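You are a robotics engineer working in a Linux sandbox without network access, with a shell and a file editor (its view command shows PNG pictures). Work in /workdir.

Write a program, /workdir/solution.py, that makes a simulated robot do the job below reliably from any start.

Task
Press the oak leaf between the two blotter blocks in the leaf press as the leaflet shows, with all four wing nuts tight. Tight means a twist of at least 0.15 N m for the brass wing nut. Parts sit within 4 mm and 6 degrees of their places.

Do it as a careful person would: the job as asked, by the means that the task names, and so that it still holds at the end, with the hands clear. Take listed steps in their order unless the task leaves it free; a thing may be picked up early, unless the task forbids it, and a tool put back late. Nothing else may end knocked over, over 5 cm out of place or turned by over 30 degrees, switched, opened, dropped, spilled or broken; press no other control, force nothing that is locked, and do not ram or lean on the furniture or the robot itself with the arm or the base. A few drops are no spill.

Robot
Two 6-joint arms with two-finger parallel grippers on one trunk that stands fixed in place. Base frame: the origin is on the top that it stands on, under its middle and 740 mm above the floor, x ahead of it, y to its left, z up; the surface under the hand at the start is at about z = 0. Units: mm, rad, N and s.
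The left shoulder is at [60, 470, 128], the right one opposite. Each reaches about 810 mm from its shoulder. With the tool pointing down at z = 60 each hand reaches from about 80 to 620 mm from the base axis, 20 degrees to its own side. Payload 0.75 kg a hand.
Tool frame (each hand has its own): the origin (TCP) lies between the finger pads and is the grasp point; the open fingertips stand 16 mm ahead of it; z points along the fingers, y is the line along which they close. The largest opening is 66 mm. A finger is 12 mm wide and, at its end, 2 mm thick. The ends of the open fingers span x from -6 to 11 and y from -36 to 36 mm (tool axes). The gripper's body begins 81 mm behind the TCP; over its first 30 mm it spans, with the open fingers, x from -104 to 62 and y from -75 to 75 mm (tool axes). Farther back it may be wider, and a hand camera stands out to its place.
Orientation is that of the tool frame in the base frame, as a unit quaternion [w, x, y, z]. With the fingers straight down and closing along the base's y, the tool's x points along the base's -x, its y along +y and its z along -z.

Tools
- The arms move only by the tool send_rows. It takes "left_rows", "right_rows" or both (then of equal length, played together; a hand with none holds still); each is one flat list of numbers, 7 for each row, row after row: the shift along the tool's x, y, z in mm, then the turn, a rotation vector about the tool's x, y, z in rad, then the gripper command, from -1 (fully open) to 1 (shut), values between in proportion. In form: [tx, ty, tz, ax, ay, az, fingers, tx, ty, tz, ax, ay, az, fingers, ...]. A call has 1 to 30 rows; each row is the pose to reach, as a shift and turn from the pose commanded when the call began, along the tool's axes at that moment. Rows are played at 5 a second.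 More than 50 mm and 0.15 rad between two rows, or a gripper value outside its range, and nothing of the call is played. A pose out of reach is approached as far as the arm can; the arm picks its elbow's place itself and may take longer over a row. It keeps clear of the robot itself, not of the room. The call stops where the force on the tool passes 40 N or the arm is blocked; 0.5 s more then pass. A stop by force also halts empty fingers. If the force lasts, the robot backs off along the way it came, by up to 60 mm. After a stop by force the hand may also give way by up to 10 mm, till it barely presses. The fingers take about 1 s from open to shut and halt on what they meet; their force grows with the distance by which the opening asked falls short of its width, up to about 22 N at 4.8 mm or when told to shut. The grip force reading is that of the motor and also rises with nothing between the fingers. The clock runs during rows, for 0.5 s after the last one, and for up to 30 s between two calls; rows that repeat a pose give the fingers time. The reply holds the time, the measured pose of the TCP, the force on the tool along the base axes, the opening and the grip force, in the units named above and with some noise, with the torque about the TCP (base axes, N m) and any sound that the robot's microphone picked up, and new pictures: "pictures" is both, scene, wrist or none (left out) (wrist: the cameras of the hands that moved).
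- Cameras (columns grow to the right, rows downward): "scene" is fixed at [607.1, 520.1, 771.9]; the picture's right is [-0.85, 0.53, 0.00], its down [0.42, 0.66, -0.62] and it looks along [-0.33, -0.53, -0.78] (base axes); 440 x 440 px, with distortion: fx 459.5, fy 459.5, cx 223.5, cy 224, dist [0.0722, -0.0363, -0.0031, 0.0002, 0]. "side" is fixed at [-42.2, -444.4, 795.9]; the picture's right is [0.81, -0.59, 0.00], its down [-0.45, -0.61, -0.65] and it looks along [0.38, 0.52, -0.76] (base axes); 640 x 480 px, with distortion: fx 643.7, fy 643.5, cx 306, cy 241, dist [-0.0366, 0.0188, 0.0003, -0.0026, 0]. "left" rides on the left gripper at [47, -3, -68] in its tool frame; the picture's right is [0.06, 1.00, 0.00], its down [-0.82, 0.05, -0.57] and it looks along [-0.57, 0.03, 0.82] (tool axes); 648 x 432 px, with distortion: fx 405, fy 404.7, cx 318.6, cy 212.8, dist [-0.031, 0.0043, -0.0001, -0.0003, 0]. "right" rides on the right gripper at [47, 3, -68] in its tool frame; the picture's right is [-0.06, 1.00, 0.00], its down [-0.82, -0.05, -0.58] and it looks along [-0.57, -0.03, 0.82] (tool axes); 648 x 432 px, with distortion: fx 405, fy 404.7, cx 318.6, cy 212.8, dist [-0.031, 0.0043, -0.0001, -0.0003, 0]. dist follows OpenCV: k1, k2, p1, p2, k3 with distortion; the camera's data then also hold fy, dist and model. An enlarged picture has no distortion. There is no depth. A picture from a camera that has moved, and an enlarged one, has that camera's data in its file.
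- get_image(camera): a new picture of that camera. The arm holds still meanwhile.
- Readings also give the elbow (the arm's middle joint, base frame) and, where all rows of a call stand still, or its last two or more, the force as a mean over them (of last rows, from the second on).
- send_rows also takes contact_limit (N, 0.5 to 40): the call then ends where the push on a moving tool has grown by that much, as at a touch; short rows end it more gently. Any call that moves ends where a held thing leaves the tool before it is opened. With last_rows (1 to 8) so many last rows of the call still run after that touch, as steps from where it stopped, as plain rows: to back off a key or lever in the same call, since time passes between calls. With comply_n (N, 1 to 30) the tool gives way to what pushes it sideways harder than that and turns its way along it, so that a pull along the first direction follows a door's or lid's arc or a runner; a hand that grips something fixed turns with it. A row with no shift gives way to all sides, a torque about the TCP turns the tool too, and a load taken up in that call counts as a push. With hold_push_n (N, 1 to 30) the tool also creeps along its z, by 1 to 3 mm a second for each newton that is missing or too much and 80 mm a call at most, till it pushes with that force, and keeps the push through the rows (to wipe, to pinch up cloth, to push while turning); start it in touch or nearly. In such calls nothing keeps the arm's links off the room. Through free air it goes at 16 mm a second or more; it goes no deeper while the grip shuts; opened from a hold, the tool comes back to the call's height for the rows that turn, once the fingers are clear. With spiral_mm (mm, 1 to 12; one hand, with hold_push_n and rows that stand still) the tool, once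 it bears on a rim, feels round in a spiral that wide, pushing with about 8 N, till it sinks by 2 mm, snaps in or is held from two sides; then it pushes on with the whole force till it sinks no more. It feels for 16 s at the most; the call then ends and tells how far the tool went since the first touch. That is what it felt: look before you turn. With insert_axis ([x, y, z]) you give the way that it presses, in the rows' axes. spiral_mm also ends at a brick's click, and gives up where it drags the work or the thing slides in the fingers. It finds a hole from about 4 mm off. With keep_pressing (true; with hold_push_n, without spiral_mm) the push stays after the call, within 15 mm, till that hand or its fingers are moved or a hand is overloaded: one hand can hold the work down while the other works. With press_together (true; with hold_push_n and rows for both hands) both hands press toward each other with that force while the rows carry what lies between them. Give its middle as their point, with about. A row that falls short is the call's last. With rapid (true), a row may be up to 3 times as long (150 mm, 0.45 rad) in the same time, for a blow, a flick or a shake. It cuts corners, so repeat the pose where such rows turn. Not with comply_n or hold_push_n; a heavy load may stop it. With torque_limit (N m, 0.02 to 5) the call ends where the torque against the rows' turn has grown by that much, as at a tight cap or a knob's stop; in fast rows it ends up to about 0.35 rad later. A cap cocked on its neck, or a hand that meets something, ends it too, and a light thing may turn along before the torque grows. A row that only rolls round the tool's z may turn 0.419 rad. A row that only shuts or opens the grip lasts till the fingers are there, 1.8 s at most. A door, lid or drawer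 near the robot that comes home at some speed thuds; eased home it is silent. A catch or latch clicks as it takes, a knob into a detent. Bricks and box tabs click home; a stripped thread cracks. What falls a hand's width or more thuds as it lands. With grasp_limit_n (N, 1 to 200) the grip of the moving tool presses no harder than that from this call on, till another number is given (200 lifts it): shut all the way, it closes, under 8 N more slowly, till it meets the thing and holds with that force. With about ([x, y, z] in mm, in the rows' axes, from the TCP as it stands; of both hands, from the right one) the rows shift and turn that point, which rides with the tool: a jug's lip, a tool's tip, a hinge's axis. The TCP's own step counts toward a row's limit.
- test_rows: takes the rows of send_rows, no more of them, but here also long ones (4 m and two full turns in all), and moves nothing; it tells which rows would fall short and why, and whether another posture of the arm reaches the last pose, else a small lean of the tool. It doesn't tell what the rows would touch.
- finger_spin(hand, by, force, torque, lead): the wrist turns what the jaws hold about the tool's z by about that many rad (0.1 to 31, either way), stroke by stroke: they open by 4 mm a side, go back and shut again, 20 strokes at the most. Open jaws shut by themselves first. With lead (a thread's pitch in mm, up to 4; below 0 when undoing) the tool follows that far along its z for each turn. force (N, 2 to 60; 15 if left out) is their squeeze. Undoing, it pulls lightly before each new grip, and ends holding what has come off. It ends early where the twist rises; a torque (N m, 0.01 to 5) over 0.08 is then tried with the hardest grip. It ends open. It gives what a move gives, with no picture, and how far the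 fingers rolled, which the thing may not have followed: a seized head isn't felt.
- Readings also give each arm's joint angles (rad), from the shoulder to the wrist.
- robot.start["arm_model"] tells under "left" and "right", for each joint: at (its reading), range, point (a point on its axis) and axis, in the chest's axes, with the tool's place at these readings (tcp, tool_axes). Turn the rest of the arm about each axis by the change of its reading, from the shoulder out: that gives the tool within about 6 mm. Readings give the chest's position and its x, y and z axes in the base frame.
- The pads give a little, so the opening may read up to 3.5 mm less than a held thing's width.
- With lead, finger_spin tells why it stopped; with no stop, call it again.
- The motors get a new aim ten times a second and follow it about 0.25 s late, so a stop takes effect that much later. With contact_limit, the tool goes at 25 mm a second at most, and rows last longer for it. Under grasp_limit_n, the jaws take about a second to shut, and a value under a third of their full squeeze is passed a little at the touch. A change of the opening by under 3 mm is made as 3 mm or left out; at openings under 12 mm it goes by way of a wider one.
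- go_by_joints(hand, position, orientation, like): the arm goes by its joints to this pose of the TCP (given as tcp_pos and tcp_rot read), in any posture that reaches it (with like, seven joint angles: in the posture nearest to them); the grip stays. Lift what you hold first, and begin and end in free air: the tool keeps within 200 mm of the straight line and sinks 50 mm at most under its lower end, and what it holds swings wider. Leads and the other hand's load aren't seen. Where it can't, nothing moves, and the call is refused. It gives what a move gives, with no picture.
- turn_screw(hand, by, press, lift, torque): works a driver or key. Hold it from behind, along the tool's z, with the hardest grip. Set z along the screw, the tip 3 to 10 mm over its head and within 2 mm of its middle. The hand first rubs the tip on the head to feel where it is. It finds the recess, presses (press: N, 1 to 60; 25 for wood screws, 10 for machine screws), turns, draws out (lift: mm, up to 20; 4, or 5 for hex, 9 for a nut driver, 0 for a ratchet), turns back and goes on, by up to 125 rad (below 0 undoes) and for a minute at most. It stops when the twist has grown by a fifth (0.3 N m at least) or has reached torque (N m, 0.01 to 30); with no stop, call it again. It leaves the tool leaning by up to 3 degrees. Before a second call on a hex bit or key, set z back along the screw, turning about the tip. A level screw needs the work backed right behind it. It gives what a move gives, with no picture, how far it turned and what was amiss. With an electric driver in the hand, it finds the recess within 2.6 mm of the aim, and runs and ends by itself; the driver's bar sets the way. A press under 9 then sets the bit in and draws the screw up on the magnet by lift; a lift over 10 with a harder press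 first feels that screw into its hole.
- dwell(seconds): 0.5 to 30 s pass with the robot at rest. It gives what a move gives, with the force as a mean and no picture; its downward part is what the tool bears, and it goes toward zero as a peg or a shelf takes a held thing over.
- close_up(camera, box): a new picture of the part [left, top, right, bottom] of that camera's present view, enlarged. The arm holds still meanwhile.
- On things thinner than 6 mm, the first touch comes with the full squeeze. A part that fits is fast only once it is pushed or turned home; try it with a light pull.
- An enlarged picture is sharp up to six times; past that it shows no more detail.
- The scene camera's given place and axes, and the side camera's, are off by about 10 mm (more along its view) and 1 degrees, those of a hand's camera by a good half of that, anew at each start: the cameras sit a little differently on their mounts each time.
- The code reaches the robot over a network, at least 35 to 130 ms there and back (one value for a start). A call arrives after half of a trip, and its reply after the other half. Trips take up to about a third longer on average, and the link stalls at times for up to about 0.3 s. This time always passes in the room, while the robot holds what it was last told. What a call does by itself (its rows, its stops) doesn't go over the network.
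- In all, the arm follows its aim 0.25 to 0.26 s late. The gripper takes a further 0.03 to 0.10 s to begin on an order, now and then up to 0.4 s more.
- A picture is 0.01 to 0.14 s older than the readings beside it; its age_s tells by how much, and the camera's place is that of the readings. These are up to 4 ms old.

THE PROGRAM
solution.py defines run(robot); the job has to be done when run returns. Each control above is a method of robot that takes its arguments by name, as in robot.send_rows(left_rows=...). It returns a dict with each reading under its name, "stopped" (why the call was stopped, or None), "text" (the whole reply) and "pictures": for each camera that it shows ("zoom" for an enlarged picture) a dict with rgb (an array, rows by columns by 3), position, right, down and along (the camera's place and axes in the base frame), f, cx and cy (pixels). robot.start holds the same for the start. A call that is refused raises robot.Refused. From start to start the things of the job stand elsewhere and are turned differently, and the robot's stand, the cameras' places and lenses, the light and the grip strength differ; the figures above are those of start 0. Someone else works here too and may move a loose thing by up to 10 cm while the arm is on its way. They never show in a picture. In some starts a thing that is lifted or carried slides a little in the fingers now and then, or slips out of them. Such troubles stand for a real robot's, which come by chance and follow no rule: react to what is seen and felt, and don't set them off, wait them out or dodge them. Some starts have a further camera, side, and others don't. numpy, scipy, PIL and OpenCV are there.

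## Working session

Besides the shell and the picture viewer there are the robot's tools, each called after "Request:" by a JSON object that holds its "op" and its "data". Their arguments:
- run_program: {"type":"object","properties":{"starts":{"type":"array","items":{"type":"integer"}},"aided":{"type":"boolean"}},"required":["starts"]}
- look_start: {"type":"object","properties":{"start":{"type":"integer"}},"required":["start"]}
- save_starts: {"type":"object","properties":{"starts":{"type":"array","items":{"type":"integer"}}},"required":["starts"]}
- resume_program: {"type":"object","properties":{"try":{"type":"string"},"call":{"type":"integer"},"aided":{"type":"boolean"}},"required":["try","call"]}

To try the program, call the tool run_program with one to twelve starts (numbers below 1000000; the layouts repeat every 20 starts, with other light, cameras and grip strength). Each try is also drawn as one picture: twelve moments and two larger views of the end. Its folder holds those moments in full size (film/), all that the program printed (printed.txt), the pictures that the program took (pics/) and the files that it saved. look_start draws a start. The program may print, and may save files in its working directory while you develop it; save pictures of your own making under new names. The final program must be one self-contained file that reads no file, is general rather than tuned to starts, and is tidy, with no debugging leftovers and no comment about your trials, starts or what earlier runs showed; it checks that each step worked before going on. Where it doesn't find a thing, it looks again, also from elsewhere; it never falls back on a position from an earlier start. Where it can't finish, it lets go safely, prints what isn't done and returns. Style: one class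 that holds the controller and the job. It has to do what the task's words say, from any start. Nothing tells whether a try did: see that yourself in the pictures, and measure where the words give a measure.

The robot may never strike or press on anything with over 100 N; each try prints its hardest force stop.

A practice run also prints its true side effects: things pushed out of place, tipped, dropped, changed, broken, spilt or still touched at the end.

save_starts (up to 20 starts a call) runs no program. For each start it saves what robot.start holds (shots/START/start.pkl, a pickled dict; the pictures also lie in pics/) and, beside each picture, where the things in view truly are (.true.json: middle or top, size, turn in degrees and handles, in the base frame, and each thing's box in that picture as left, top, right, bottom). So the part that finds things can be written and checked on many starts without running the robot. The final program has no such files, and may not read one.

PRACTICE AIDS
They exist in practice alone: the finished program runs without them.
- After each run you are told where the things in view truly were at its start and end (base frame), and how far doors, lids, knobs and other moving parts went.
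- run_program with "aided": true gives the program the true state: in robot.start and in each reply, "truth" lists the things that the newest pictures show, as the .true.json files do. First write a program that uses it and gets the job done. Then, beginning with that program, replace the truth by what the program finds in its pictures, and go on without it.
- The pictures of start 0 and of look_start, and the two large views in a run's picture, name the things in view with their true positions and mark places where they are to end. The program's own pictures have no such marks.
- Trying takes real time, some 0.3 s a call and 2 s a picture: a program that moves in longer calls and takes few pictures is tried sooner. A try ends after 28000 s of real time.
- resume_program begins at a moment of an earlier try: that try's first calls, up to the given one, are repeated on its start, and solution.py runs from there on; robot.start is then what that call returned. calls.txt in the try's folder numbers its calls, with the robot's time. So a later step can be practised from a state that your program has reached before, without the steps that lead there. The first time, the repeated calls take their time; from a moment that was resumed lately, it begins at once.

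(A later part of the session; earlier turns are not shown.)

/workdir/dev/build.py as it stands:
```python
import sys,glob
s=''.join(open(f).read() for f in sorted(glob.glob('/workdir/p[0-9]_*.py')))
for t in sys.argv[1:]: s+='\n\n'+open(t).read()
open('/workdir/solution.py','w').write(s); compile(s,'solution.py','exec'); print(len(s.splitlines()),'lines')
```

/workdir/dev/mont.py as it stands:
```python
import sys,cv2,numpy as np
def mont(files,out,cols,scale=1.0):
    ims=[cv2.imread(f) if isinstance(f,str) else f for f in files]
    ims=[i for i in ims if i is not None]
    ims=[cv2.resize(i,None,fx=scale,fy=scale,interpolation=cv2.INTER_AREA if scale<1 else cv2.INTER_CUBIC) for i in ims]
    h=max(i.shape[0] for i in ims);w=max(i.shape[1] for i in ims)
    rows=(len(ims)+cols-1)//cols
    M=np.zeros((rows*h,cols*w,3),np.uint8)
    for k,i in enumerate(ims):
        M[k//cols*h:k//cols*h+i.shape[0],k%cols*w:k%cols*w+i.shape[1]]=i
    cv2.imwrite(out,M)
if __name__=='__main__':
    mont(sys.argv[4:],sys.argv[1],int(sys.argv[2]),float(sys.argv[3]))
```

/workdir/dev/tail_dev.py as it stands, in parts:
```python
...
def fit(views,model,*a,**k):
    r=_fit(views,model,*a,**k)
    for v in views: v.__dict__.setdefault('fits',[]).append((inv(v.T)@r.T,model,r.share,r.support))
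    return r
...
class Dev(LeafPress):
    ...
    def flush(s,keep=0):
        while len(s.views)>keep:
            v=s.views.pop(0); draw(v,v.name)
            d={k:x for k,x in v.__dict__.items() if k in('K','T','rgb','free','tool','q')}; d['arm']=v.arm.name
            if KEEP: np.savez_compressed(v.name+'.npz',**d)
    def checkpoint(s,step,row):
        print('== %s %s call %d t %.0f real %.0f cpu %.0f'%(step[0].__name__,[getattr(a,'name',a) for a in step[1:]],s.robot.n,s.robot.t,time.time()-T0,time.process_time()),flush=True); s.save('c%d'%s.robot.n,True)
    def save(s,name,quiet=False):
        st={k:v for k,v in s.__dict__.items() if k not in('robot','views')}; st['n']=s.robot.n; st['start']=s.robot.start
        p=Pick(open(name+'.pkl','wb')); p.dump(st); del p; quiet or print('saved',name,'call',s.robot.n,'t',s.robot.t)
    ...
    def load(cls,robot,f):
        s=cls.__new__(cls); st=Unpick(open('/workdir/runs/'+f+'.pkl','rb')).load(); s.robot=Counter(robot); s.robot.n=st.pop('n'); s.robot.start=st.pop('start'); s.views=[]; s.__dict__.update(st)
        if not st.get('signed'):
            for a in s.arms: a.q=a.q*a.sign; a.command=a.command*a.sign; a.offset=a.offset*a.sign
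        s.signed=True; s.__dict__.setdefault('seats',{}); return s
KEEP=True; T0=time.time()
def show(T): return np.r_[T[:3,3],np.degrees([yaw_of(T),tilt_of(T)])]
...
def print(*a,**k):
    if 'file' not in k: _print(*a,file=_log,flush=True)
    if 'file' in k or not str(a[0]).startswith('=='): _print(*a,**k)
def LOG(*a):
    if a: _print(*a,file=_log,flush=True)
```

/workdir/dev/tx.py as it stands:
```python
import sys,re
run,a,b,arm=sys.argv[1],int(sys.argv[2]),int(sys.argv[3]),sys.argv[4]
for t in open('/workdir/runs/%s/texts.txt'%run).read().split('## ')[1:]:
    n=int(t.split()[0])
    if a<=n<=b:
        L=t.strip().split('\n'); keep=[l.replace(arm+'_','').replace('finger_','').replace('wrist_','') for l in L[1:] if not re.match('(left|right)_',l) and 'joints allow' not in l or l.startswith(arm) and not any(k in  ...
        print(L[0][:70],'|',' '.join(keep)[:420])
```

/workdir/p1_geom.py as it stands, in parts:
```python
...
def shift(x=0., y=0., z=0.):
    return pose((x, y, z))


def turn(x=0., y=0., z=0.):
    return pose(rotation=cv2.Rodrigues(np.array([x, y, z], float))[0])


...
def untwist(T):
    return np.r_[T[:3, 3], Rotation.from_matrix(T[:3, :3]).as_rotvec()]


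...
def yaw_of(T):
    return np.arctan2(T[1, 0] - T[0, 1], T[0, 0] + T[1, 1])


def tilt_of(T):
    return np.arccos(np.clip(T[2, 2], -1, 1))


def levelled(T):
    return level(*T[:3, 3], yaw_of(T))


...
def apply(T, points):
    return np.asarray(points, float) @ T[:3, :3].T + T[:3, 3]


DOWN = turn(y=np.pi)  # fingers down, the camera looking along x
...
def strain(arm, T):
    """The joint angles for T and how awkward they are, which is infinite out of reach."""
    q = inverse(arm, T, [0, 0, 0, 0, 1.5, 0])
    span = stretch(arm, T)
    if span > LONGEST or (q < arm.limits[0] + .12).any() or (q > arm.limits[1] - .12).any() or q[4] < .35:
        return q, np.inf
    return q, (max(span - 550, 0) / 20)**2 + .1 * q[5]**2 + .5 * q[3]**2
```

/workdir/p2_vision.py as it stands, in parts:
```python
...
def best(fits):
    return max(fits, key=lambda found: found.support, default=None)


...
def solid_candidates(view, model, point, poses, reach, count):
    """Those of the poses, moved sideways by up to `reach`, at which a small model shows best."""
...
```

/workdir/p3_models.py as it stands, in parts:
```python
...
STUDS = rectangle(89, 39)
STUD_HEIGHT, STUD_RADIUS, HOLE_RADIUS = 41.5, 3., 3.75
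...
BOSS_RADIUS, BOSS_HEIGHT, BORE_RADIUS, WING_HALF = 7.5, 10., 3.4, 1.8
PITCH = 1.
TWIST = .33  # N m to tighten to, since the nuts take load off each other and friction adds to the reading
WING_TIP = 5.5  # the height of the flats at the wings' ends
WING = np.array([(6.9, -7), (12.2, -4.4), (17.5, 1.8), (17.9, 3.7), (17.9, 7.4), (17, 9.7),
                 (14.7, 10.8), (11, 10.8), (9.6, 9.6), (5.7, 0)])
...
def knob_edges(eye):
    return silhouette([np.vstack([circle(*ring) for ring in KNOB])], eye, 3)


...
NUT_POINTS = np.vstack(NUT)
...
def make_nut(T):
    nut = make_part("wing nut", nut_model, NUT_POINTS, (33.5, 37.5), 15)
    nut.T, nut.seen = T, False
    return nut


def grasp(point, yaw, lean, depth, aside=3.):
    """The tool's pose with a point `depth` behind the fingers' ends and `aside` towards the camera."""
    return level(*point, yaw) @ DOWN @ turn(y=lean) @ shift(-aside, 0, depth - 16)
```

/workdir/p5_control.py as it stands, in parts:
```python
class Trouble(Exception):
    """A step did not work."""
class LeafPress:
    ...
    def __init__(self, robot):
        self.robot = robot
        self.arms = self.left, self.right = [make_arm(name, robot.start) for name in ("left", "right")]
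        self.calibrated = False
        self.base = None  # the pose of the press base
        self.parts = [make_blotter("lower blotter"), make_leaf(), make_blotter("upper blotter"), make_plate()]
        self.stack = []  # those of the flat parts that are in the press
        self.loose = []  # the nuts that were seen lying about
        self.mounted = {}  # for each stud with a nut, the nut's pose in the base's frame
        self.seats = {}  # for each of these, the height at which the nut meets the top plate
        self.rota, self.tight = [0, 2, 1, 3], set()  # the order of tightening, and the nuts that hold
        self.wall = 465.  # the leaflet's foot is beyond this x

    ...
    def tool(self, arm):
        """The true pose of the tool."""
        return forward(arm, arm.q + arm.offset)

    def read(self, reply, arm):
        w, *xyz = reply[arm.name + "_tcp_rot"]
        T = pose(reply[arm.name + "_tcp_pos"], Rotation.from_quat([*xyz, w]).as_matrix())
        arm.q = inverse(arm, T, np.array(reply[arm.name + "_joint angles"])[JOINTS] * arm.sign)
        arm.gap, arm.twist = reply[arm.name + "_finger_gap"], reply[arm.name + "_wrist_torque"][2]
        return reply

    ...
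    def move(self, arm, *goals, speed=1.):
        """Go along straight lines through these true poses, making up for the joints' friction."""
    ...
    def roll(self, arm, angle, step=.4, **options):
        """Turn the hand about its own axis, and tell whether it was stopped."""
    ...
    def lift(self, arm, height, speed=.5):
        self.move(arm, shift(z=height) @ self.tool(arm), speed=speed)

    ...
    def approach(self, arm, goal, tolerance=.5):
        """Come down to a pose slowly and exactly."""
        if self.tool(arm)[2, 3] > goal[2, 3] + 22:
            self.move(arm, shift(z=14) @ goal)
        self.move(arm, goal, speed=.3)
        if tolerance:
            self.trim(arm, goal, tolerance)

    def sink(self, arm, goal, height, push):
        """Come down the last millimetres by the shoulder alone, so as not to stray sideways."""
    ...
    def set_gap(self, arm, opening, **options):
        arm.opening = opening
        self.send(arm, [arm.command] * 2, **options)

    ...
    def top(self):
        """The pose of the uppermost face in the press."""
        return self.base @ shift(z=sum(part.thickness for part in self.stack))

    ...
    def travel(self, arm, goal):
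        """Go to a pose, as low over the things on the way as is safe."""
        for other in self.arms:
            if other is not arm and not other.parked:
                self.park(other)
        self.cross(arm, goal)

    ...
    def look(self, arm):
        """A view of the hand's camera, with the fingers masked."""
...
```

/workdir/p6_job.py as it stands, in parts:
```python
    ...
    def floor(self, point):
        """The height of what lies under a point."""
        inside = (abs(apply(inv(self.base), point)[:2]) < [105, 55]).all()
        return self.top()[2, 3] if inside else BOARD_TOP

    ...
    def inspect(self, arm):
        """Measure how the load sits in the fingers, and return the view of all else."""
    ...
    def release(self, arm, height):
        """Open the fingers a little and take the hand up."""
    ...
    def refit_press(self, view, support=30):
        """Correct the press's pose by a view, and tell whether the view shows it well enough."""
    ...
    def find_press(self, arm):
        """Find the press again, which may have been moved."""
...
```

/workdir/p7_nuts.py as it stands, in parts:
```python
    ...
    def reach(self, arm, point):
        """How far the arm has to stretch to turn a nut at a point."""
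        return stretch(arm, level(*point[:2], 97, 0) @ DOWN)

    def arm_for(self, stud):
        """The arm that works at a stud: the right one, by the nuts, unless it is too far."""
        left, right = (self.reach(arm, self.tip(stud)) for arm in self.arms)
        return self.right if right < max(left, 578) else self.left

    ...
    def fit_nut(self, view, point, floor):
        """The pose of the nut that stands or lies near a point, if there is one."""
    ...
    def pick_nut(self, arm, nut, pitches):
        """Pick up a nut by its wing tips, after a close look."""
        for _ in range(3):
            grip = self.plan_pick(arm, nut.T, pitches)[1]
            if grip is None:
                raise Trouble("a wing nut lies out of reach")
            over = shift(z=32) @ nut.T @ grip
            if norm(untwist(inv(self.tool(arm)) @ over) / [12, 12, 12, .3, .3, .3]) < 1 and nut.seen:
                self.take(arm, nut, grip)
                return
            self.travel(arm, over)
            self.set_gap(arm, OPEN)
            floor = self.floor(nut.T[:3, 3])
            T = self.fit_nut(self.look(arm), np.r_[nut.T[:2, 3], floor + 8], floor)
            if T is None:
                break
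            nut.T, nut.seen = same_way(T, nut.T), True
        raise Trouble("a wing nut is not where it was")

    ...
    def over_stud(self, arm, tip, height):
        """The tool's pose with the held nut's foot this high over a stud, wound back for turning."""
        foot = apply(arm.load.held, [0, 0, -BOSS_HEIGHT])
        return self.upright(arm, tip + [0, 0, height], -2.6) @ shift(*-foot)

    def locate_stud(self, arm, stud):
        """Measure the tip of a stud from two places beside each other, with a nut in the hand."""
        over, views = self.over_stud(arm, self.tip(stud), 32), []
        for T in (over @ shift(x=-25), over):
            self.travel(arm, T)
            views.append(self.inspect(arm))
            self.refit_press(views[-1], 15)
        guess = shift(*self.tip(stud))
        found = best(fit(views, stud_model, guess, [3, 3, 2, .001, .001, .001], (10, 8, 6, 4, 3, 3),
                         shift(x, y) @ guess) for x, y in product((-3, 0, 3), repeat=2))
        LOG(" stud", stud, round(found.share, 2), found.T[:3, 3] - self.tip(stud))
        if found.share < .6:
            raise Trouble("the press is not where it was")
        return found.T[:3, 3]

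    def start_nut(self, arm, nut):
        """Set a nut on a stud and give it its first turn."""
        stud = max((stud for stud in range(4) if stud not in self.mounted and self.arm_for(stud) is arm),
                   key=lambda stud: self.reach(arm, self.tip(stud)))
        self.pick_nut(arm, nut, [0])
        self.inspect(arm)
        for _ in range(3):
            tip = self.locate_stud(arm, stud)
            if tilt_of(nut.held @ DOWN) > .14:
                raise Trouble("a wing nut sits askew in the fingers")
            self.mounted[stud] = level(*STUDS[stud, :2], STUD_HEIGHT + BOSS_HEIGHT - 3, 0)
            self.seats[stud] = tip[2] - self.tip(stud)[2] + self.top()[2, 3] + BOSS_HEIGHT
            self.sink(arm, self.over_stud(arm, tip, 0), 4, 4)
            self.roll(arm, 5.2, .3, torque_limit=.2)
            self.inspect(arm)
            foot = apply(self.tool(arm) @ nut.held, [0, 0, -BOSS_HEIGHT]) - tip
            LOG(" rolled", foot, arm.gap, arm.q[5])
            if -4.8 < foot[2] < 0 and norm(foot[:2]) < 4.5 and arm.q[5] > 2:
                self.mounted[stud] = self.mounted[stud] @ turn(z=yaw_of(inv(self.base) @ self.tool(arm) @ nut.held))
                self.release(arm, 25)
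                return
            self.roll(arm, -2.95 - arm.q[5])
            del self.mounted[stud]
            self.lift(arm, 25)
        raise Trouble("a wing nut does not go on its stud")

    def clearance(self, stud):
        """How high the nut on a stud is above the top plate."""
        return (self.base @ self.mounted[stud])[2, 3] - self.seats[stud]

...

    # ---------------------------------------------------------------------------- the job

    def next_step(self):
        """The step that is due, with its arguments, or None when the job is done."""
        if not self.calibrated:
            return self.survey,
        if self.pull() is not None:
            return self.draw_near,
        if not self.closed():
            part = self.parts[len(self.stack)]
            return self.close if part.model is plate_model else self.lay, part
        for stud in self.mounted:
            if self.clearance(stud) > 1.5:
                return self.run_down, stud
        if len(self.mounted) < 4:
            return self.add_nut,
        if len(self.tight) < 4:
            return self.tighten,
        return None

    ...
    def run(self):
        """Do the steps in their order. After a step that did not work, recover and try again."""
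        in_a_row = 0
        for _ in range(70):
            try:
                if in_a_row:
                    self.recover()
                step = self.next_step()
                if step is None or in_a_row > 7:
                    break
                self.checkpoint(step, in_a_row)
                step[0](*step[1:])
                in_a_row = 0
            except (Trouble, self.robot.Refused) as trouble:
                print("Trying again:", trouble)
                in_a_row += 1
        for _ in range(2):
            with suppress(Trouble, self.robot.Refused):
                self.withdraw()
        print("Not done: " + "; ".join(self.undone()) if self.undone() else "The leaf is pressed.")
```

View /workdir/dev/m1.png

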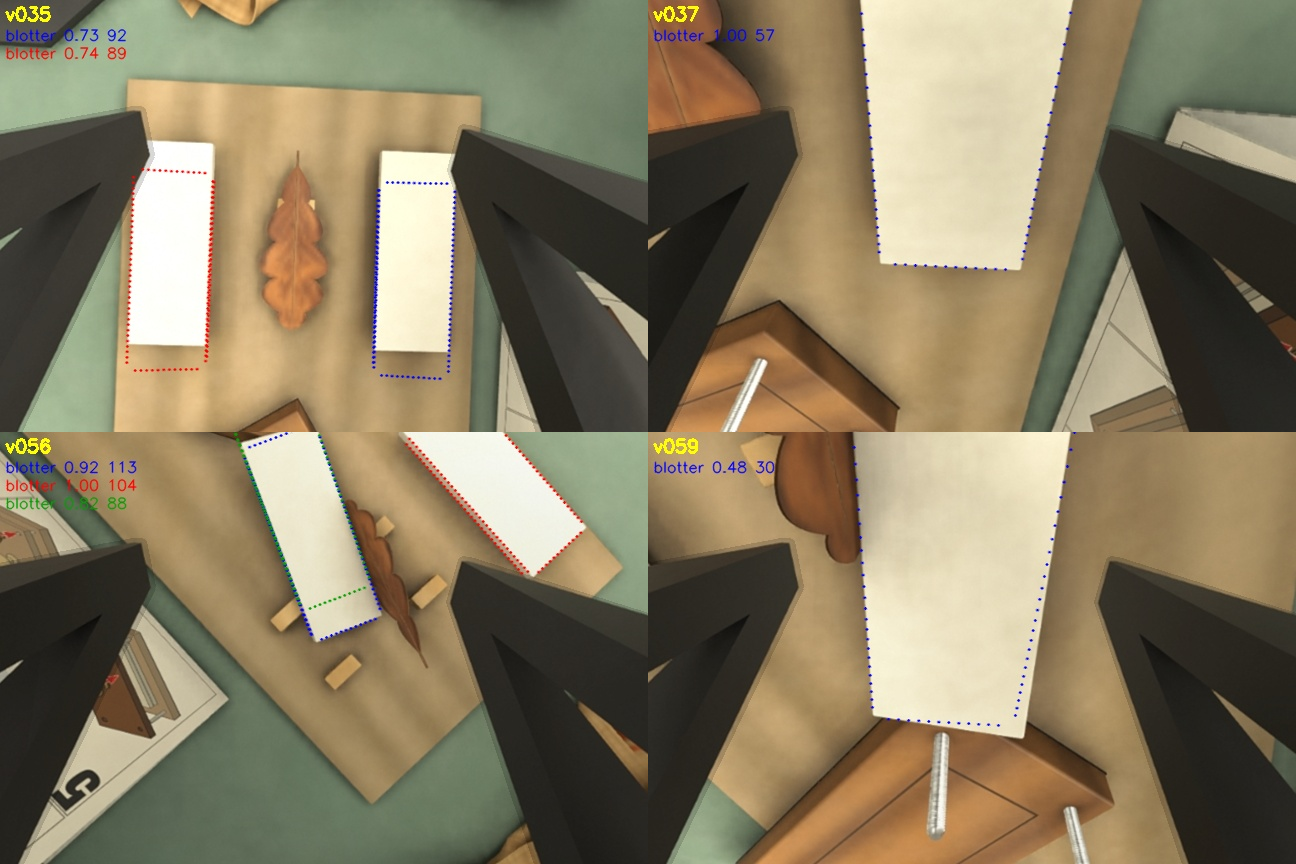

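```bash
cd /workdir && for r in 018_start7 020_start10 020_start6 021_start11 021_start18 023_start18; do echo "## $r"; grep -B3 -A4 "left the tool" runs/$r/printed.txt | cut -c1-140 | head -12; n=$(grep -B20 "left the tool" runs/$r/texts.txt | grep "^##" | tail -1 | awk '{print $2}'); a=left; [ $r = 018_start7 ] && a=right; python3 dev/tx.py $r $((n-2)) $n $a | cut -c1-150; done; ls runs/021_start18 | head -40 | tr '\n' ' '
```

```text
## 018_start7
82 send_rows {} [2]  | time: 153.5 tcp_pos: [393.7, -213.3, 45.5] force: [1.5, 0.1, -7.1] torque: [0.19, -0.3, 0.06] gap: 45.4 force: 0.0
83 send_rows {} [2]  | time: 154.6 tcp_pos: [392.6, -213.0, 37.6] force: [1.4, -0.1, 4.7] torque: [-0.17, 0.33, -0.03] gap: 45.4 force: 0.2
84 send_rows {'grasp_limit_n': 12} [2]  | time: 157.7 tcp_pos: [391.1, -210.9, 35.9] force: [-2.5, -2.2, -0.8] torque: [0.17, -0.18, 0.01] gap: 6.8 fo
## 020_start10
    ~~~~~~~~~^^^^^^^^^^^^^^^
  File "solution.py", line 641, in send
    raise Trouble(f"the {arm.name} arm was stopped: {stopped}")
<run_path>.Trouble: the left arm was stopped: stopped in row 14 (left hand): the held thing left the tool; the commanded pose is now the mea
119 go_by_joints {'hand': 'left', 'position': [290.02777876320147, 27. | time: 231.1 tcp_pos: [289.7, 29.6, 99.0] force: [3.6, -6.9, 1.1] torque: [0.1
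120 send_rows {} [3]  | time: 232.3 tcp_pos: [290.1, 28.9, 123.9] force: [1.4, -3.1, -5.7] torque: [-0.21, -0.12, -0.04] gap: 43.0 force: 5.3
121 send_rows {} [14]  | time: 236.3 tcp_pos: [307.1, 256.7, 61.2] force: [1.1, -0.9, 0.1] torque: [0.05, 0.03, -0.02] gap: 28.6 force: 0.1 stopped in
## 020_start6
    ~~~~~~~~~^^^^^^^^^^^^^^^
  File "solution.py", line 641, in send
    raise Trouble(f"the {arm.name} arm was stopped: {stopped}")
<run_path>.Trouble: the left arm was stopped: stopped in row 11 (left hand): the held thing left the tool; the commanded pose is now the mea
95 go_by_joints {'hand': 'left', 'position': [244.84227315803375, -0.6 | time: 205.6 tcp_pos: [242.2, 0.4, 106.0] force: [0.7, -3.6, -0.3] torque: [0.
96 send_rows {} [3]  | time: 206.8 tcp_pos: [243.3, 1.6, 129.8] force: [0.5, -0.9, -7.1] torque: [-0.27, -0.21, 0.02] gap: 55.3 force: 8.7
97 send_rows {} [14]  | time: 210.4 tcp_pos: [211.7, 208.4, 75.9] force: [0.9, -1.4, 1.7] torque: [0.18, 0.22, 0.02] gap: 32.2 force: 0.1 stopped in r
## 021_start11
    ~~~~~~~~~^^^^^^^^^^^^^^^
  File "solution.py", line 654, in send
    raise Trouble(f"the {arm.name} arm was stopped: {stopped}")
<run_path>.Trouble: the left arm was stopped: stopped in row 14 (left hand): the held thing left the tool; the commanded pose is now the mea
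77 go_by_joints {'hand': 'left', 'position': [261.4033184033696, 32.69 | time: 154.5 tcp_pos: [260.7, 34.9, 100.5] force: [0.0, 0.3, -1.2] torque: [-0
78 send_rows {} [4]  | time: 155.9 tcp_pos: [260.5, 35.5, 140.1] force: [0.0, -0.2, -6.5] torque: [-0.12, -0.21, 0.0] gap: 43.7 force: 6.9
79 send_rows {} [24]  | time: 160.4 tcp_pos: [293.0, 159.8, 97.6] force: [0.6, 0.0, 0.6] torque: [0.07, 0.19, 0.04] gap: 14.8 force: 0.0 stopped in ro
## 021_start18
leaf [305.16 257.07  25.88 -88.68   0.13]
 refit 0.85 116 [-1.98 -0.54 -0.5   0.29  0.53 -0.09]
 at [0.14 0.49 0.63]
TROUBLE the left arm was stopped: stopped in row 10 (left hand): the held thing left the tool; the commanded pose is now the measured one 12
TROUBLE the leaf was not found 143
121 send_rows {'grasp_limit_n': 5} [2]  | time: 218.2 tcp_pos: [302.0, 271.7, 32.9] force: [-0.1, 0.5, 0.4] torque: [-0.01, -0.1, 0.0] gap: 42.9 force
122 send_rows {} [3]  | time: 219.4 tcp_pos: [302.8, 271.5, 53.5] force: [0.0, 0.0, -8.6] torque: [-0.13, -0.31, -0.05] gap: 42.9 force: 6.1
123 send_rows {} [12]  | time: 223.1 tcp_pos: [229.4, 106.5, 96.6] force: [2.0, -2.4, 0.4] torque: [0.06, 0.02, 0.01] gap: 17.1 force: 0.1 stopped in 
## 023_start18
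 at [-0.01  0.4  -1.67]
0 [ 1.51  0.68  0.06  0.06  0.29 -0.35] 42.9
1 [ 1.57  0.57 -0.1   0.43  0.18 -0.45] 42.9
TROUBLE the left arm was stopped: stopped in row 10 (left hand): the held thing left the tool; the commanded pose is now the measured one 92
===== (13.9, 0, -1) 12
TROUBLE the leaf was not found 112
90 send_rows {} [14]  | time: 181.8 tcp_pos: [300.2, 273.8, 60.4] force: [2.2, -1.5, 4.9] torque: [0.12, 0.3, 0.05] gap: 42.9 force: 5.2
91 get_image {'camera': 'left'} []  | taken
92 send_rows {} [14]  | time: 185.5 tcp_pos: [266.1, 107.0, 105.5] force: [-0.1, -2.2, 0.3] torque: [0.08, -0.05, -0.04] gap: 17.5 force: 0.0 stopped 
cal.pkl calls.txt film film.png pics printed.txt solution.py texts.txt v002.jpg v002.npz v004.jpg v004.npz v007.jpg v007.npz v010.jpg v010.npz v013.jpg v013.npz v015.jpg v015.npz v017.jpg v017.npz v019.jpg v019.npz v023.jpg v023.npz v025.jpg v025.npz v027.jpg v027.npz v029.jpg v029.npz v031.jpg v031.npz v034.jpg v034.npz v036.jpg v036.npz v047.jpg v047.npz 
```

```bash
cd /workdir && ls runs/021_start18/*.jpg | tail -9 | tr '\n' ' '; ls runs/023_start18/*.jpg | tail -9 | tr '\n' ' '; python3 dev/mont.py dev/m1.png 3 0.75 $(ls runs/021_start18/*.jpg | tail -7 | head -3) $(ls runs/023_start18/*.jpg | tail -7 | head -3); ls runs/023_start18/film
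```

```text
runs/021_start18/v113.jpg runs/021_start18/v115.jpg runs/021_start18/v131.jpg runs/021_start18/v133.jpg runs/021_start18/v135.jpg runs/021_start18/v137.jpg runs/021_start18/v139.jpg runs/021_start18/v141.jpg runs/021_start18/v143.jpg runs/023_start18/v089.jpg runs/023_start18/v091.jpg runs/023_start18/v100.jpg runs/023_start18/v102.jpg runs/023_start18/v104.jpg runs/023_start18/v106.jpg runs/023_start18/v108.jpg runs/023_start18/v110.jpg runs/023_start18/v112.jpg 00_0s.png
01_16s.png
02_35s.png
03_50s.png
04_78s.png
05_95s.png
06_116s.png
07_130s.png
08_156s.png
09_174s.png
10_207s.png
11_230s.png
```

View /workdir/dev/m1.png

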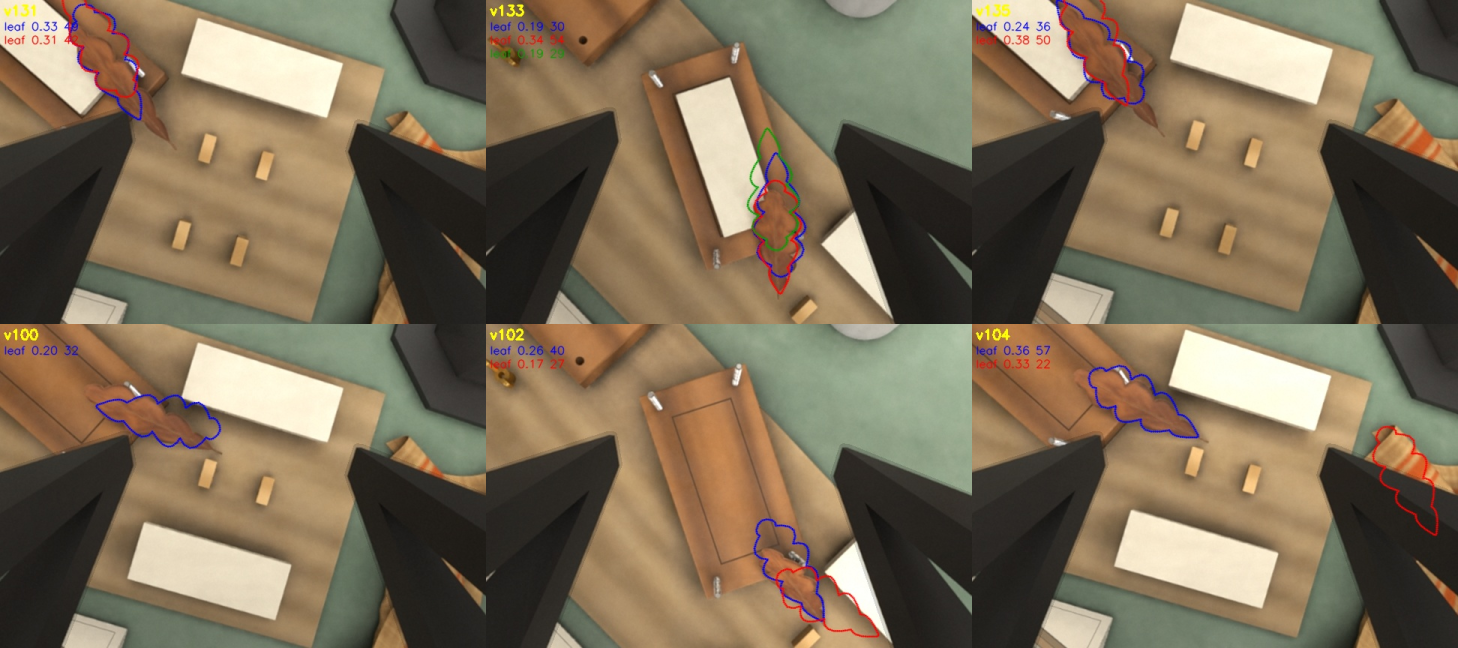

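```bash
cd /workdir && mkdir -p old && cp p[0-9]_*.py old/ && python3 - <<'E'
import re
s=open('p7_nuts.py').read()
a=s.index('    def locate_stud'); b=s.index('    # ---------------------------------------------------------------------------- the job')
new='''    def locate_stud(self, arm, stud):
        """Measure the tip of a stud from two places beside each other, with a nut in the hand."""
        over, views = self.over_stud(arm, self.tip(stud), 32), []
        for T in (over @ shift(x=-25), over):
            self.travel(arm, T)
            views.append(self.inspect(arm))
            self.refit_press(views[-1], 15)
        guess = shift(*self.tip(stud))
        found = best(fit(views, stud_model, guess, [3, 3, .25, .001, .001, .001], (10, 8, 6, 4, 3, 3),
                         shift(x, y) @ guess) for x, y in product((-3, 0, 3), repeat=2))
        LOG(" stud", stud, round(found.share, 2), found.T[:3, 3] - self.tip(stud))
        if found.share < .55:
            raise Trouble("the press is not where it was")
        return found.T[:3, 3]

    def start_nut(self, arm, nut):
        """Set a nut on a stud and give it its first turn."""
        stud = max((stud for stud in range(4) if stud not in self.mounted and self.arm_for(stud) is arm),
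                   key=lambda stud: self.reach(arm, self.tip(stud)))
        self.pick_nut(arm, nut, [0])
        self.inspect(arm)
        for _ in range(3):
            tip = self.locate_stud(arm, stud)
            if tilt_of(nut.held @ DOWN) > .14:
                raise Trouble("a wing nut sits askew in the fingers")
            self.mounted[stud], self.turned[stud] = shift(*STUDS[stud, :2], STUD_HEIGHT + BOSS_HEIGHT - 2.5), 0
            self.sink(arm, self.over_stud(arm, tip, 0), 5, 4)
            before = arm.q[5]
            self.roll(arm, 5.2, .3, torque_limit=.2)
            self.turned[stud] = arm.q[5] - before
            with suppress(Trouble):  # pressing may have pushed the nut deep between the fingers
                self.inspect(arm)
            foot = apply(self.tool(arm) @ nut.held, [0, 0, -BOSS_HEIGHT]) - tip
            LOG(" rolled", foot, arm.gap, self.turned[stud])
            if foot[2] < 0 and norm(foot[:2]) < 4.5 and self.turned[stud] > 4.5:
                self.mounted[stud] = self.mounted[stud] @ turn(z=yaw_of(inv(self.base) @ self.tool(arm) @ nut.held))
                self.release(arm, 25)
                return
            self.roll(arm, -2.95 - arm.q[5])
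            del self.mounted[stud]
            self.lift(arm, 25)
        raise Trouble("a wing nut does not go on its stud")

    def is_down(self, stud):
        """Whether the nut on a stud was last seen down at the top plate."""
        return (self.base @ self.mounted[stud])[2, 3] - BOSS_HEIGHT < self.top()[2, 3] + 3.7

    def sight_nut(self, arm, stud):
        """Measure the nut on a stud, which also tells where the press has slid to."""
        view, guess = self.look(arm), self.base @ self.mounted[stud]
        poses = [guess @ turn(z=yaw) for yaw in np.arange(-9, 9) * np.pi / 18]
        found = best(fit([view], nut_model, T, [3, 3, 3, .03, .03, .3], (10, 6, 4, 3, 3))
                     for _, T in solid_candidates(view, nut_model, guess[:3, 3], poses, 8, 3))
        if found.share < .7 or tilt_of(found.T) > .1:
            LOG("  not seen", round(found.share, 2), untwist(inv(guess) @ found.T) * [1, 1, 1, 57, 57, 57])
            return False
        self.base = shift(*found.T[:2, 3] - guess[:2, 3]) @ self.base
        self.mounted[stud] = levelled(inv(self.base) @ found.T)
        self.turned[stud] -= yaw_of(inv(guess) @ found.T)
        LOG("  see", round(found.share, 2), untwist(inv(guess) @ found.T) * [1, 1, 1, 57, 57, 57], "high %.2f turned %.2f" % (found.T[2, 3] - 10 - self.top()[2, 3], self.turned[stud]))
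        return True

    def spanner(self, arm, stud):
        """The tool's pose with a finger behind each wing of the nut on a stud, with room to turn it."""
        T = self.base @ self.mounted[stud]
        poses = [grasp(T[:3, 3], yaw_of(T) + yaw - .3, 0, -.5, 1) for yaw in (0, np.pi)]
        return min(poses, key=lambda T: abs(strain(arm, T)[0][5] + 1.2))

    def visit(self, stud):
        """Bring an open hand down around the nut on a stud, and tell which arm it is."""
        arm = self.arm_for(stud)
        for attempt in range(2):
            if attempt:
                self.find_press(arm)
            self.travel(arm, shift(z=22) @ self.spanner(arm, stud))
            self.set_gap(arm, 48)
            if self.sight_nut(arm, stud):
                self.move(arm, shift(z=22) @ self.spanner(arm, stud))
                self.approach(arm, self.spanner(arm, stud), .6)
                if self.sight_nut(arm, stud):
                    return arm
                self.lift(arm, 30)
        del self.mounted[stud]
        raise Trouble("a wing nut is not on its stud")

    def feel_round(self, arm, angle):
        """Roll on in small steps, by this angle at most, and tell whether the twist rose to its goal."""
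        twists = [0]
        while angle > 0 and np.mean(twists[-2:]) < TWIST:
            step = np.clip((TWIST + .05 - twists[-1]) / 4, .025, .1)
            if self.roll(arm, step):
                raise Trouble("the hand was stopped at a wing nut")
            angle -= step
            twists.append(arm.twist)
        LOG("  twists", len(twists), twists[-12:], arm.gap)
        return np.mean(twists[-2:]) >= TWIST

    def stroke(self, arm, stud, angle, feeling):
        """Push a nut's wings round with the fingers' edges, and tell whether the nut resisted."""
        goal = self.spanner(arm, stud)
        if norm(untwist(inv(self.tool(arm)) @ goal) / [1.8, 1.8, 2.5, .1, .1, .1]) > 1:
            LOG("  centre", untwist(inv(self.tool(arm)) @ goal) * [1, 1, 1, 57, 57, 57])
            self.approach(arm, goal, .6)
        self.set_gap(arm, 20)
        if arm.gap > 22:
            raise Trouble("the fingers caught on a wing nut")
        before, angle = arm.q[5], min(angle + BACKLASH, 2.7 - arm.q[5])
        resisted = self.feel_round(arm, angle) if feeling else self.roll(arm, angle, .3, torque_limit=.15)
        angle = max(arm.q[5] - before - BACKLASH, 0)
        LOG("  turn %.2f" % angle, arm.gap, resisted, arm.twist)
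        self.turned[stud] += angle
        self.mounted[stud] = shift(z=-PITCH * angle / (2 * np.pi)) @ self.mounted[stud] @ turn(z=-angle)
        self.roll(arm, -BACKLASH)
        self.set_gap(arm, 48)
        if not feeling:
            self.roll(arm, strain(arm, self.spanner(arm, stud))[0][5] - arm.q[5] - arm.offset[5])
        if not self.sight_nut(arm, stud):
            raise Trouble("a wing nut is not where it was")
        return resisted

    def run_down(self, stud):
        """Turn a nut down until it is just above the top plate, which a single nut would tip."""
        arm, resisted = self.visit(stud), False
        for _ in range(14):
            if not resisted and self.turned[stud] < RUN_DOWN - .3:
                resisted = self.stroke(arm, stud, RUN_DOWN - self.turned[stud], False)
        self.lift(arm, 30)
        self.turned[stud] = RUN_DOWN
        if not resisted and not self.is_down(stud):
            self.loose.append(make_nut(self.base @ self.mounted.pop(stud)))
            print("A wing nut has not taken the thread.")

    def tighten(self):
        """Turn the next nut, crosswise, a little further. If it gave way, the others are due again."""
        stud, self.rota = self.rota[0], self.rota[1:] + self.rota[:1]
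        tight, self.tight = self.tight - {stud}, set()
        arm = self.visit(stud)
        before = self.turned[stud]
        resisted = self.stroke(arm, stud, 1.6, True)
        self.lift(arm, 30)
        LOG("  tighten", stud, "%.2f -> %.2f" % (before, self.turned[stud]), resisted)
        if resisted and self.is_down(stud):
            self.tight = {stud} | (tight if self.turned[stud] - before < .25 else set())

'''
s=s[:a]+new+s[b:]
s=s.replace("if self.clearance(stud) > 1.5:","if self.turned[stud] < RUN_DOWN - 3:")
s=s.replace("""            floor = self.floor(nut.T[:3, 3])
            T = self.fit_nut(self.look(arm), np.r_[nut.T[:2, 3], floor + 8], floor)""","""            floor = apply(nut.T, NUT_POINTS)[:, 2].min()
            T = self.fit_nut(self.look(arm), np.r_[nut.T[:2, 3], floor + 8], floor)""")
s=s.replace("for _ in range(70):","for _ in range(90):")
open('p7_nuts.py','w').write(s)
s=open('p5_control.py').read()
s=s.replace("        self.seats = {}  # for each of these, the height at which the nut meets the top plate\n","        self.turned = {}  # and how far that nut has been turned on\n")
open('p5_control.py','w').write(s)
s=open('p3_models.py').read()
s=s.replace("PITCH = 1.\n","PITCH = 1.\nRUN_DOWN = 2 * np.pi * 5.6 / PITCH  # the turn that leaves a nut half a millimetre short of tight\nBACKLASH = .35  # how far the fingers roll before they meet the wings\n")
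open('p3_models.py','w').write(s)
s=open('dev/tail_dev.py').read()
s=s.replace("s.__dict__.setdefault('seats',{}); return s","return s")
s=s.replace("""    def checkpoint(s,step,row):
""","""    def checkpoint(s,step,row):
        s.troubles=getattr(s,'troubles',0)+(row>0)
        if s.robot.t>CAP or s.troubles>MOST: raise RuntimeError('dev cap')
""").replace("KEEP=True;","KEEP=True; CAP=2600; MOST=7;")
open('dev/tail_dev.py','w').write(s)
E
cat > dev/tail_a.py <<'E'
def run(robot):
    J=Dev.load(robot,'041_start4/tight')
    J.rota=[0,2,1,3]; J.tight=set(); J.turned={k:38. for k in range(4)}
    print([a.limits[:,5] for a in J.arms])
    try:
        for k in range(12):
            J.tighten(); print(k,J.tight,J.turned,J.robot.t)
            if len(J.tight)==4: break
    except Trouble as e: print(e)
    finally: J.flush()
E
python3 dev/build.py dev/tail_dev.py dev/tail_a.py
```

```text
1567 lines
```

Request:
{"op": "resume_program", "data": {"try": "041_start4", "call": 896}}

```text
start 4: the program ran to its end; ended at 1534 s after 215 calls; force stops 0; side effects: none; picture: runs/045_start4/film.png
truly, at the start (base frame, mm): leaf press base middle [297.0, 29.0, 40.0], turned 25.0 degrees; blotter block middle [210.0, 220.0, 26.0], turned -90.0 degrees; blotter block middle [390.0, 220.0, 26.0], turned -90.0 degrees; orange oak leaf middle [300.0, 225.0, 22.0], turned -90.0 degrees; press top plate middle [230.0, -255.0, 43.0], turned -90.0 degrees; brass wing nut middle [335.0, -215.0, 20.0], turned -90.0 degrees; brass wing nut middle [405.0, -215.0, 20.0], turned -90.0 degrees; brass wing nut middle [335.0, -295.0, 20.0], turned -90.0 degrees; brass wing nut middle [405.0, -295.0, 20.0], turned -90.0 degrees; press parts board middle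 [305.0, -15.0, 11.0], turned -90.0 degrees; leaf press leaflet middle [561.0, 4.0, 133.0], turned -89.0 degrees
truly, at the end (base frame, mm): leaf press base middle [295.0, 28.0, 40.0], turned 26.0 degrees; press top plate middle [294.0, 30.0, 72.0], turned -154.0 degrees; brass wing nut middle [357.0, 102.0, 73.0], turned 111.0 degrees; brass wing nut middle [392.0, 32.0, 73.0], turned 171.0 degrees; brass wing nut middle [198.0, 24.0, 73.0], turned 52.0 degrees; brass wing nut middle [232.0, -46.0, 73.0], turned 104.0 degrees; press parts board middle [305.0, -15.0, 11.0], turned -90.0 degrees; striped runner middle [341.0, 479.0, 15.0], its own corners [[341.0, 455.0, 1.0], [194.0, 528.0, 25.0], [211.0, 397.0, 1.0], [498.0, 447.0, 1.0]], 25% lying open; leaf press leaflet middle [561.0, 4.0, 133.0], turned -89.0 degrees
[array([-3.05,  3.05]), array([-3.05,  3.05])]
0 {0} {0: np.float64(38.04224998353767), 1: 38.0, 2: 38.0, 3: 38.0} 1319.3
1 {0, 2} {0: np.float64(38.04224998353767), 1: 38.0, 2: np.float64(38.18813352803006), 3: 38.0} 1361.6
2 {0, 1, 2} {0: np.float64(38.04224998353767), 1: np.float64(38.05350576690755), 2: np.float64(38.18813352803006), 3: 38.0} 1389.5
3 {3} {0: np.float64(38.04224998353767), 1: np.float64(38.05350576690755), 2: np.float64(38.18813352803006), 3: np.float64(38.408062979066116)} 1445.0
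4 {0, 3} {0: np.float64(38.09434510523457), 1: np.float64(38.05350576690755), 2: np.float64(38.18813352803006), 3: np.float64(38.408062979066116)} 1477.4
5 {0, 2, 3} {0: np.float64(38.09434510523457), 1: np.float64(38.05350576690755), 2: np.float64(38.215429412691144), 3: np.float64(38.408062979066116)} 1505.1
6 {0, 1, 2, 3} {0: np.float64(38.09434510523457), 1: np.float64(38.08029670364205), 2: np.float64(38.215429412691144), 3: np.float64(38.408062979066116)} 1533.6
```

```bash
cd /workdir && cut -c1-170 runs/045_start4/log.txt
```

```text
[array([-3.05,  3.05]), array([-3.05,  3.05])]
  see 0.85 [-3.34  2.11  0.69 -0.82 -0.39 -1.01] high -0.04 turned 38.02
  see 0.86 [ 0.18 -0.18 -0.69 -0.23  0.12  0.7 ] high -0.73 turned 38.01
  twists 9 [0, 0.02, 0.03, 0.06, 0.0, 0.03, 0.08, 0.41, 0.4] 21.2
  turn 0.23 21.2 True 0.4
  see 0.92 [ 0.09  0.25  0.33 -0.77  0.14 11.18] high -0.44 turned 38.04
  tighten 0 38.01 -> 38.04 True
0 {0} {0: np.float64(38.04224998353767), 1: 38.0, 2: 38.0, 3: 38.0} 1319.3
  see 0.88 [ 0.36  0.13 -0.17 -0.58 -0.04 -0.23] high -1.15 turned 38.00
  see 0.94 [-0.27  0.04 -0.04 -0.72 -0.15 -0.03] high -1.19 turned 38.00
  centre [ 0.07 -0.44 -2.91 -0.56 -0.09 -0.04]
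  twists 11 [0, 0.03, 0.02, -0.02, 0.06, 0.07, 0.16, 0.03, 0.13, 0.35, 0.38] 21.5
  turn 0.37 21.5 True 0.38
  see 0.93 [-0.05  0.56  0.36 -1.01  0.12 10.44] high -0.89 turned 38.19
  tighten 2 38.00 -> 38.19 True
1 {0, 2} {0: np.float64(38.04224998353767), 1: 38.0, 2: np.float64(38.18813352803006), 3: 38.0} 1361.6
  see 0.92 [-2.35 -0.21 -0.55 -0.52  0.24 -0.34] high -1.48 turned 38.01
  see 0.91 [-0.09  0.24  0.47 -0.47  0.29  0.18] high -1.01 turned 38.00
  twists 9 [0, 0.0, 0.0, 0.04, 0.01, 0.06, 0.23, 0.33, 0.34] 20.9
  turn 0.22 20.9 True 0.34
  see 0.94 [ 0.04  0.39 -0.26 -0.58  0.29  9.44] high -1.30 turned 38.05
  tighten 1 38.00 -> 38.05 True
2 {0, 1, 2} {0: np.float64(38.04224998353767), 1: np.float64(38.05350576690755), 2: np.float64(38.18813352803006), 3: 38.0} 1389.5
  see 0.81 [-2.11 -0.2  -0.49  0.02  0.34 -0.03] high -0.86 turned 38.00
  see 0.8 [-0.06 -0.18  0.18  0.03  0.48 -0.02] high -0.68 turned 38.00
  centre [ 0.35 -0.32  3.74  0.48 -0.09 -0.04]
  twists 20 [0.19, 0.2, 0.23, 0.23, 0.24, 0.27, 0.28, 0.33, 0.31, 0.31, 0.35, 0.37] 20.9
  turn 0.64 20.9 True 0.37
  see 0.9 [-0.38  1.29  0.29 -0.46 -0.09 13.22] high -0.50 turned 38.41
  tighten 3 38.00 -> 38.41 True
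3 {3} {0: np.float64(38.04224998353767), 1: np.float64(38.05350576690755), 2: np.float64(38.18813352803006), 3: np.float64(38.408062979066116)} 1445.0
  see 0.83 [-1.94 -0.22  0.38 -0.84 -0.48 -0.29] high -0.06 turned 38.05
  see 0.86 [ 0.34  0.11 -0.62 -0.34 -0.04  0.43] high -0.68 turned 38.04
  twists 9 [0, 0.01, 0.0, 0.03, 0.04, 0.07, 0.1, 0.44, 0.43] 20.6
  turn 0.23 20.6 True 0.43
  see 0.93 [-0.06  0.04 -0.12 -0.87 -0.08  9.92] high -0.84 turned 38.09
  tighten 0 38.04 -> 38.09 True
4 {0, 3} {0: np.float64(38.09434510523457), 1: np.float64(38.05350576690755), 2: np.float64(38.18813352803006), 3: np.float64(38.408062979066116)} 1477.4
  see 0.85 [ 0.51 -0.02 -0.59 -0.62  0.44  0.32] high -1.48 turned 38.18
  see 0.91 [-0.36  0.12  0.22 -0.63 -0.28  0.13] high -1.26 turned 38.18
  twists 9 [0, 0.06, 0.0, 0.01, 0.08, 0.04, 0.14, 0.34, 0.39] 21.5
  turn 0.21 21.5 True 0.39
  see 0.93 [-0.12  0.35  0.25 -0.99  0.15 10.17] high -1.05 turned 38.22
  tighten 2 38.18 -> 38.22 True
5 {0, 2, 3} {0: np.float64(38.09434510523457), 1: np.float64(38.05350576690755), 2: np.float64(38.215429412691144), 3: np.float64(38.408062979066116)} 1505.1
  see 0.92 [-2.24 -0.32  0.05 -0.46  0.02  0.08] high -1.25 turned 38.05
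  see 0.91 [-0.17  0.29  0.49 -0.4   0.46 -0.  ] high -0.76 turned 38.05
  twists 9 [0, 0.02, 0.02, 0.05, 0.01, 0.04, 0.19, 0.36, 0.39] 21.5
  turn 0.22 21.5 True 0.39
  see 0.93 [ 0.15  0.35 -0.3  -0.59  0.16 10.85] high -1.09 turned 38.08
  tighten 1 38.05 -> 38.08 True
6 {0, 1, 2, 3} {0: np.float64(38.09434510523457), 1: np.float64(38.08029670364205), 2: np.float64(38.215429412691144), 3: np.float64(38.408062979066116)} 1533.6
```

```bash
cd /workdir
sed -i 's/if found.share < .7 or tilt_of(found.T) > .1:/if found.share < .6 or tilt_of(found.T) > .1:/' p7_nuts.py
cat > dev/t8.py <<'E'
exec(open('/workdir/dev/lib.py').read())
ims=[]
for f,box in [('023_start18/v102',(300,200,520,420)),('021_start18/v133',(280,190,500,410))]:
    v=load('/workdir/runs/'+f+'.npz'); x0,y0,x1,y1=box
    ims.append(v.rgb[y0:y1,x0:x1,::-1].copy())
    for c in range(3):
        t=v.tones[y0:y1,x0:x1,c]; ims.append(cv2.cvtColor(np.clip((t-np.median(t))*(250 if c==0 else 500)+128,0,255).astype(np.uint8),cv2.COLOR_GRAY2BGR))
mont(ims,'/workdir/dev/m1.png',4,1.6)
E
python3 dev/t8.py
```

```text
(no output)
```

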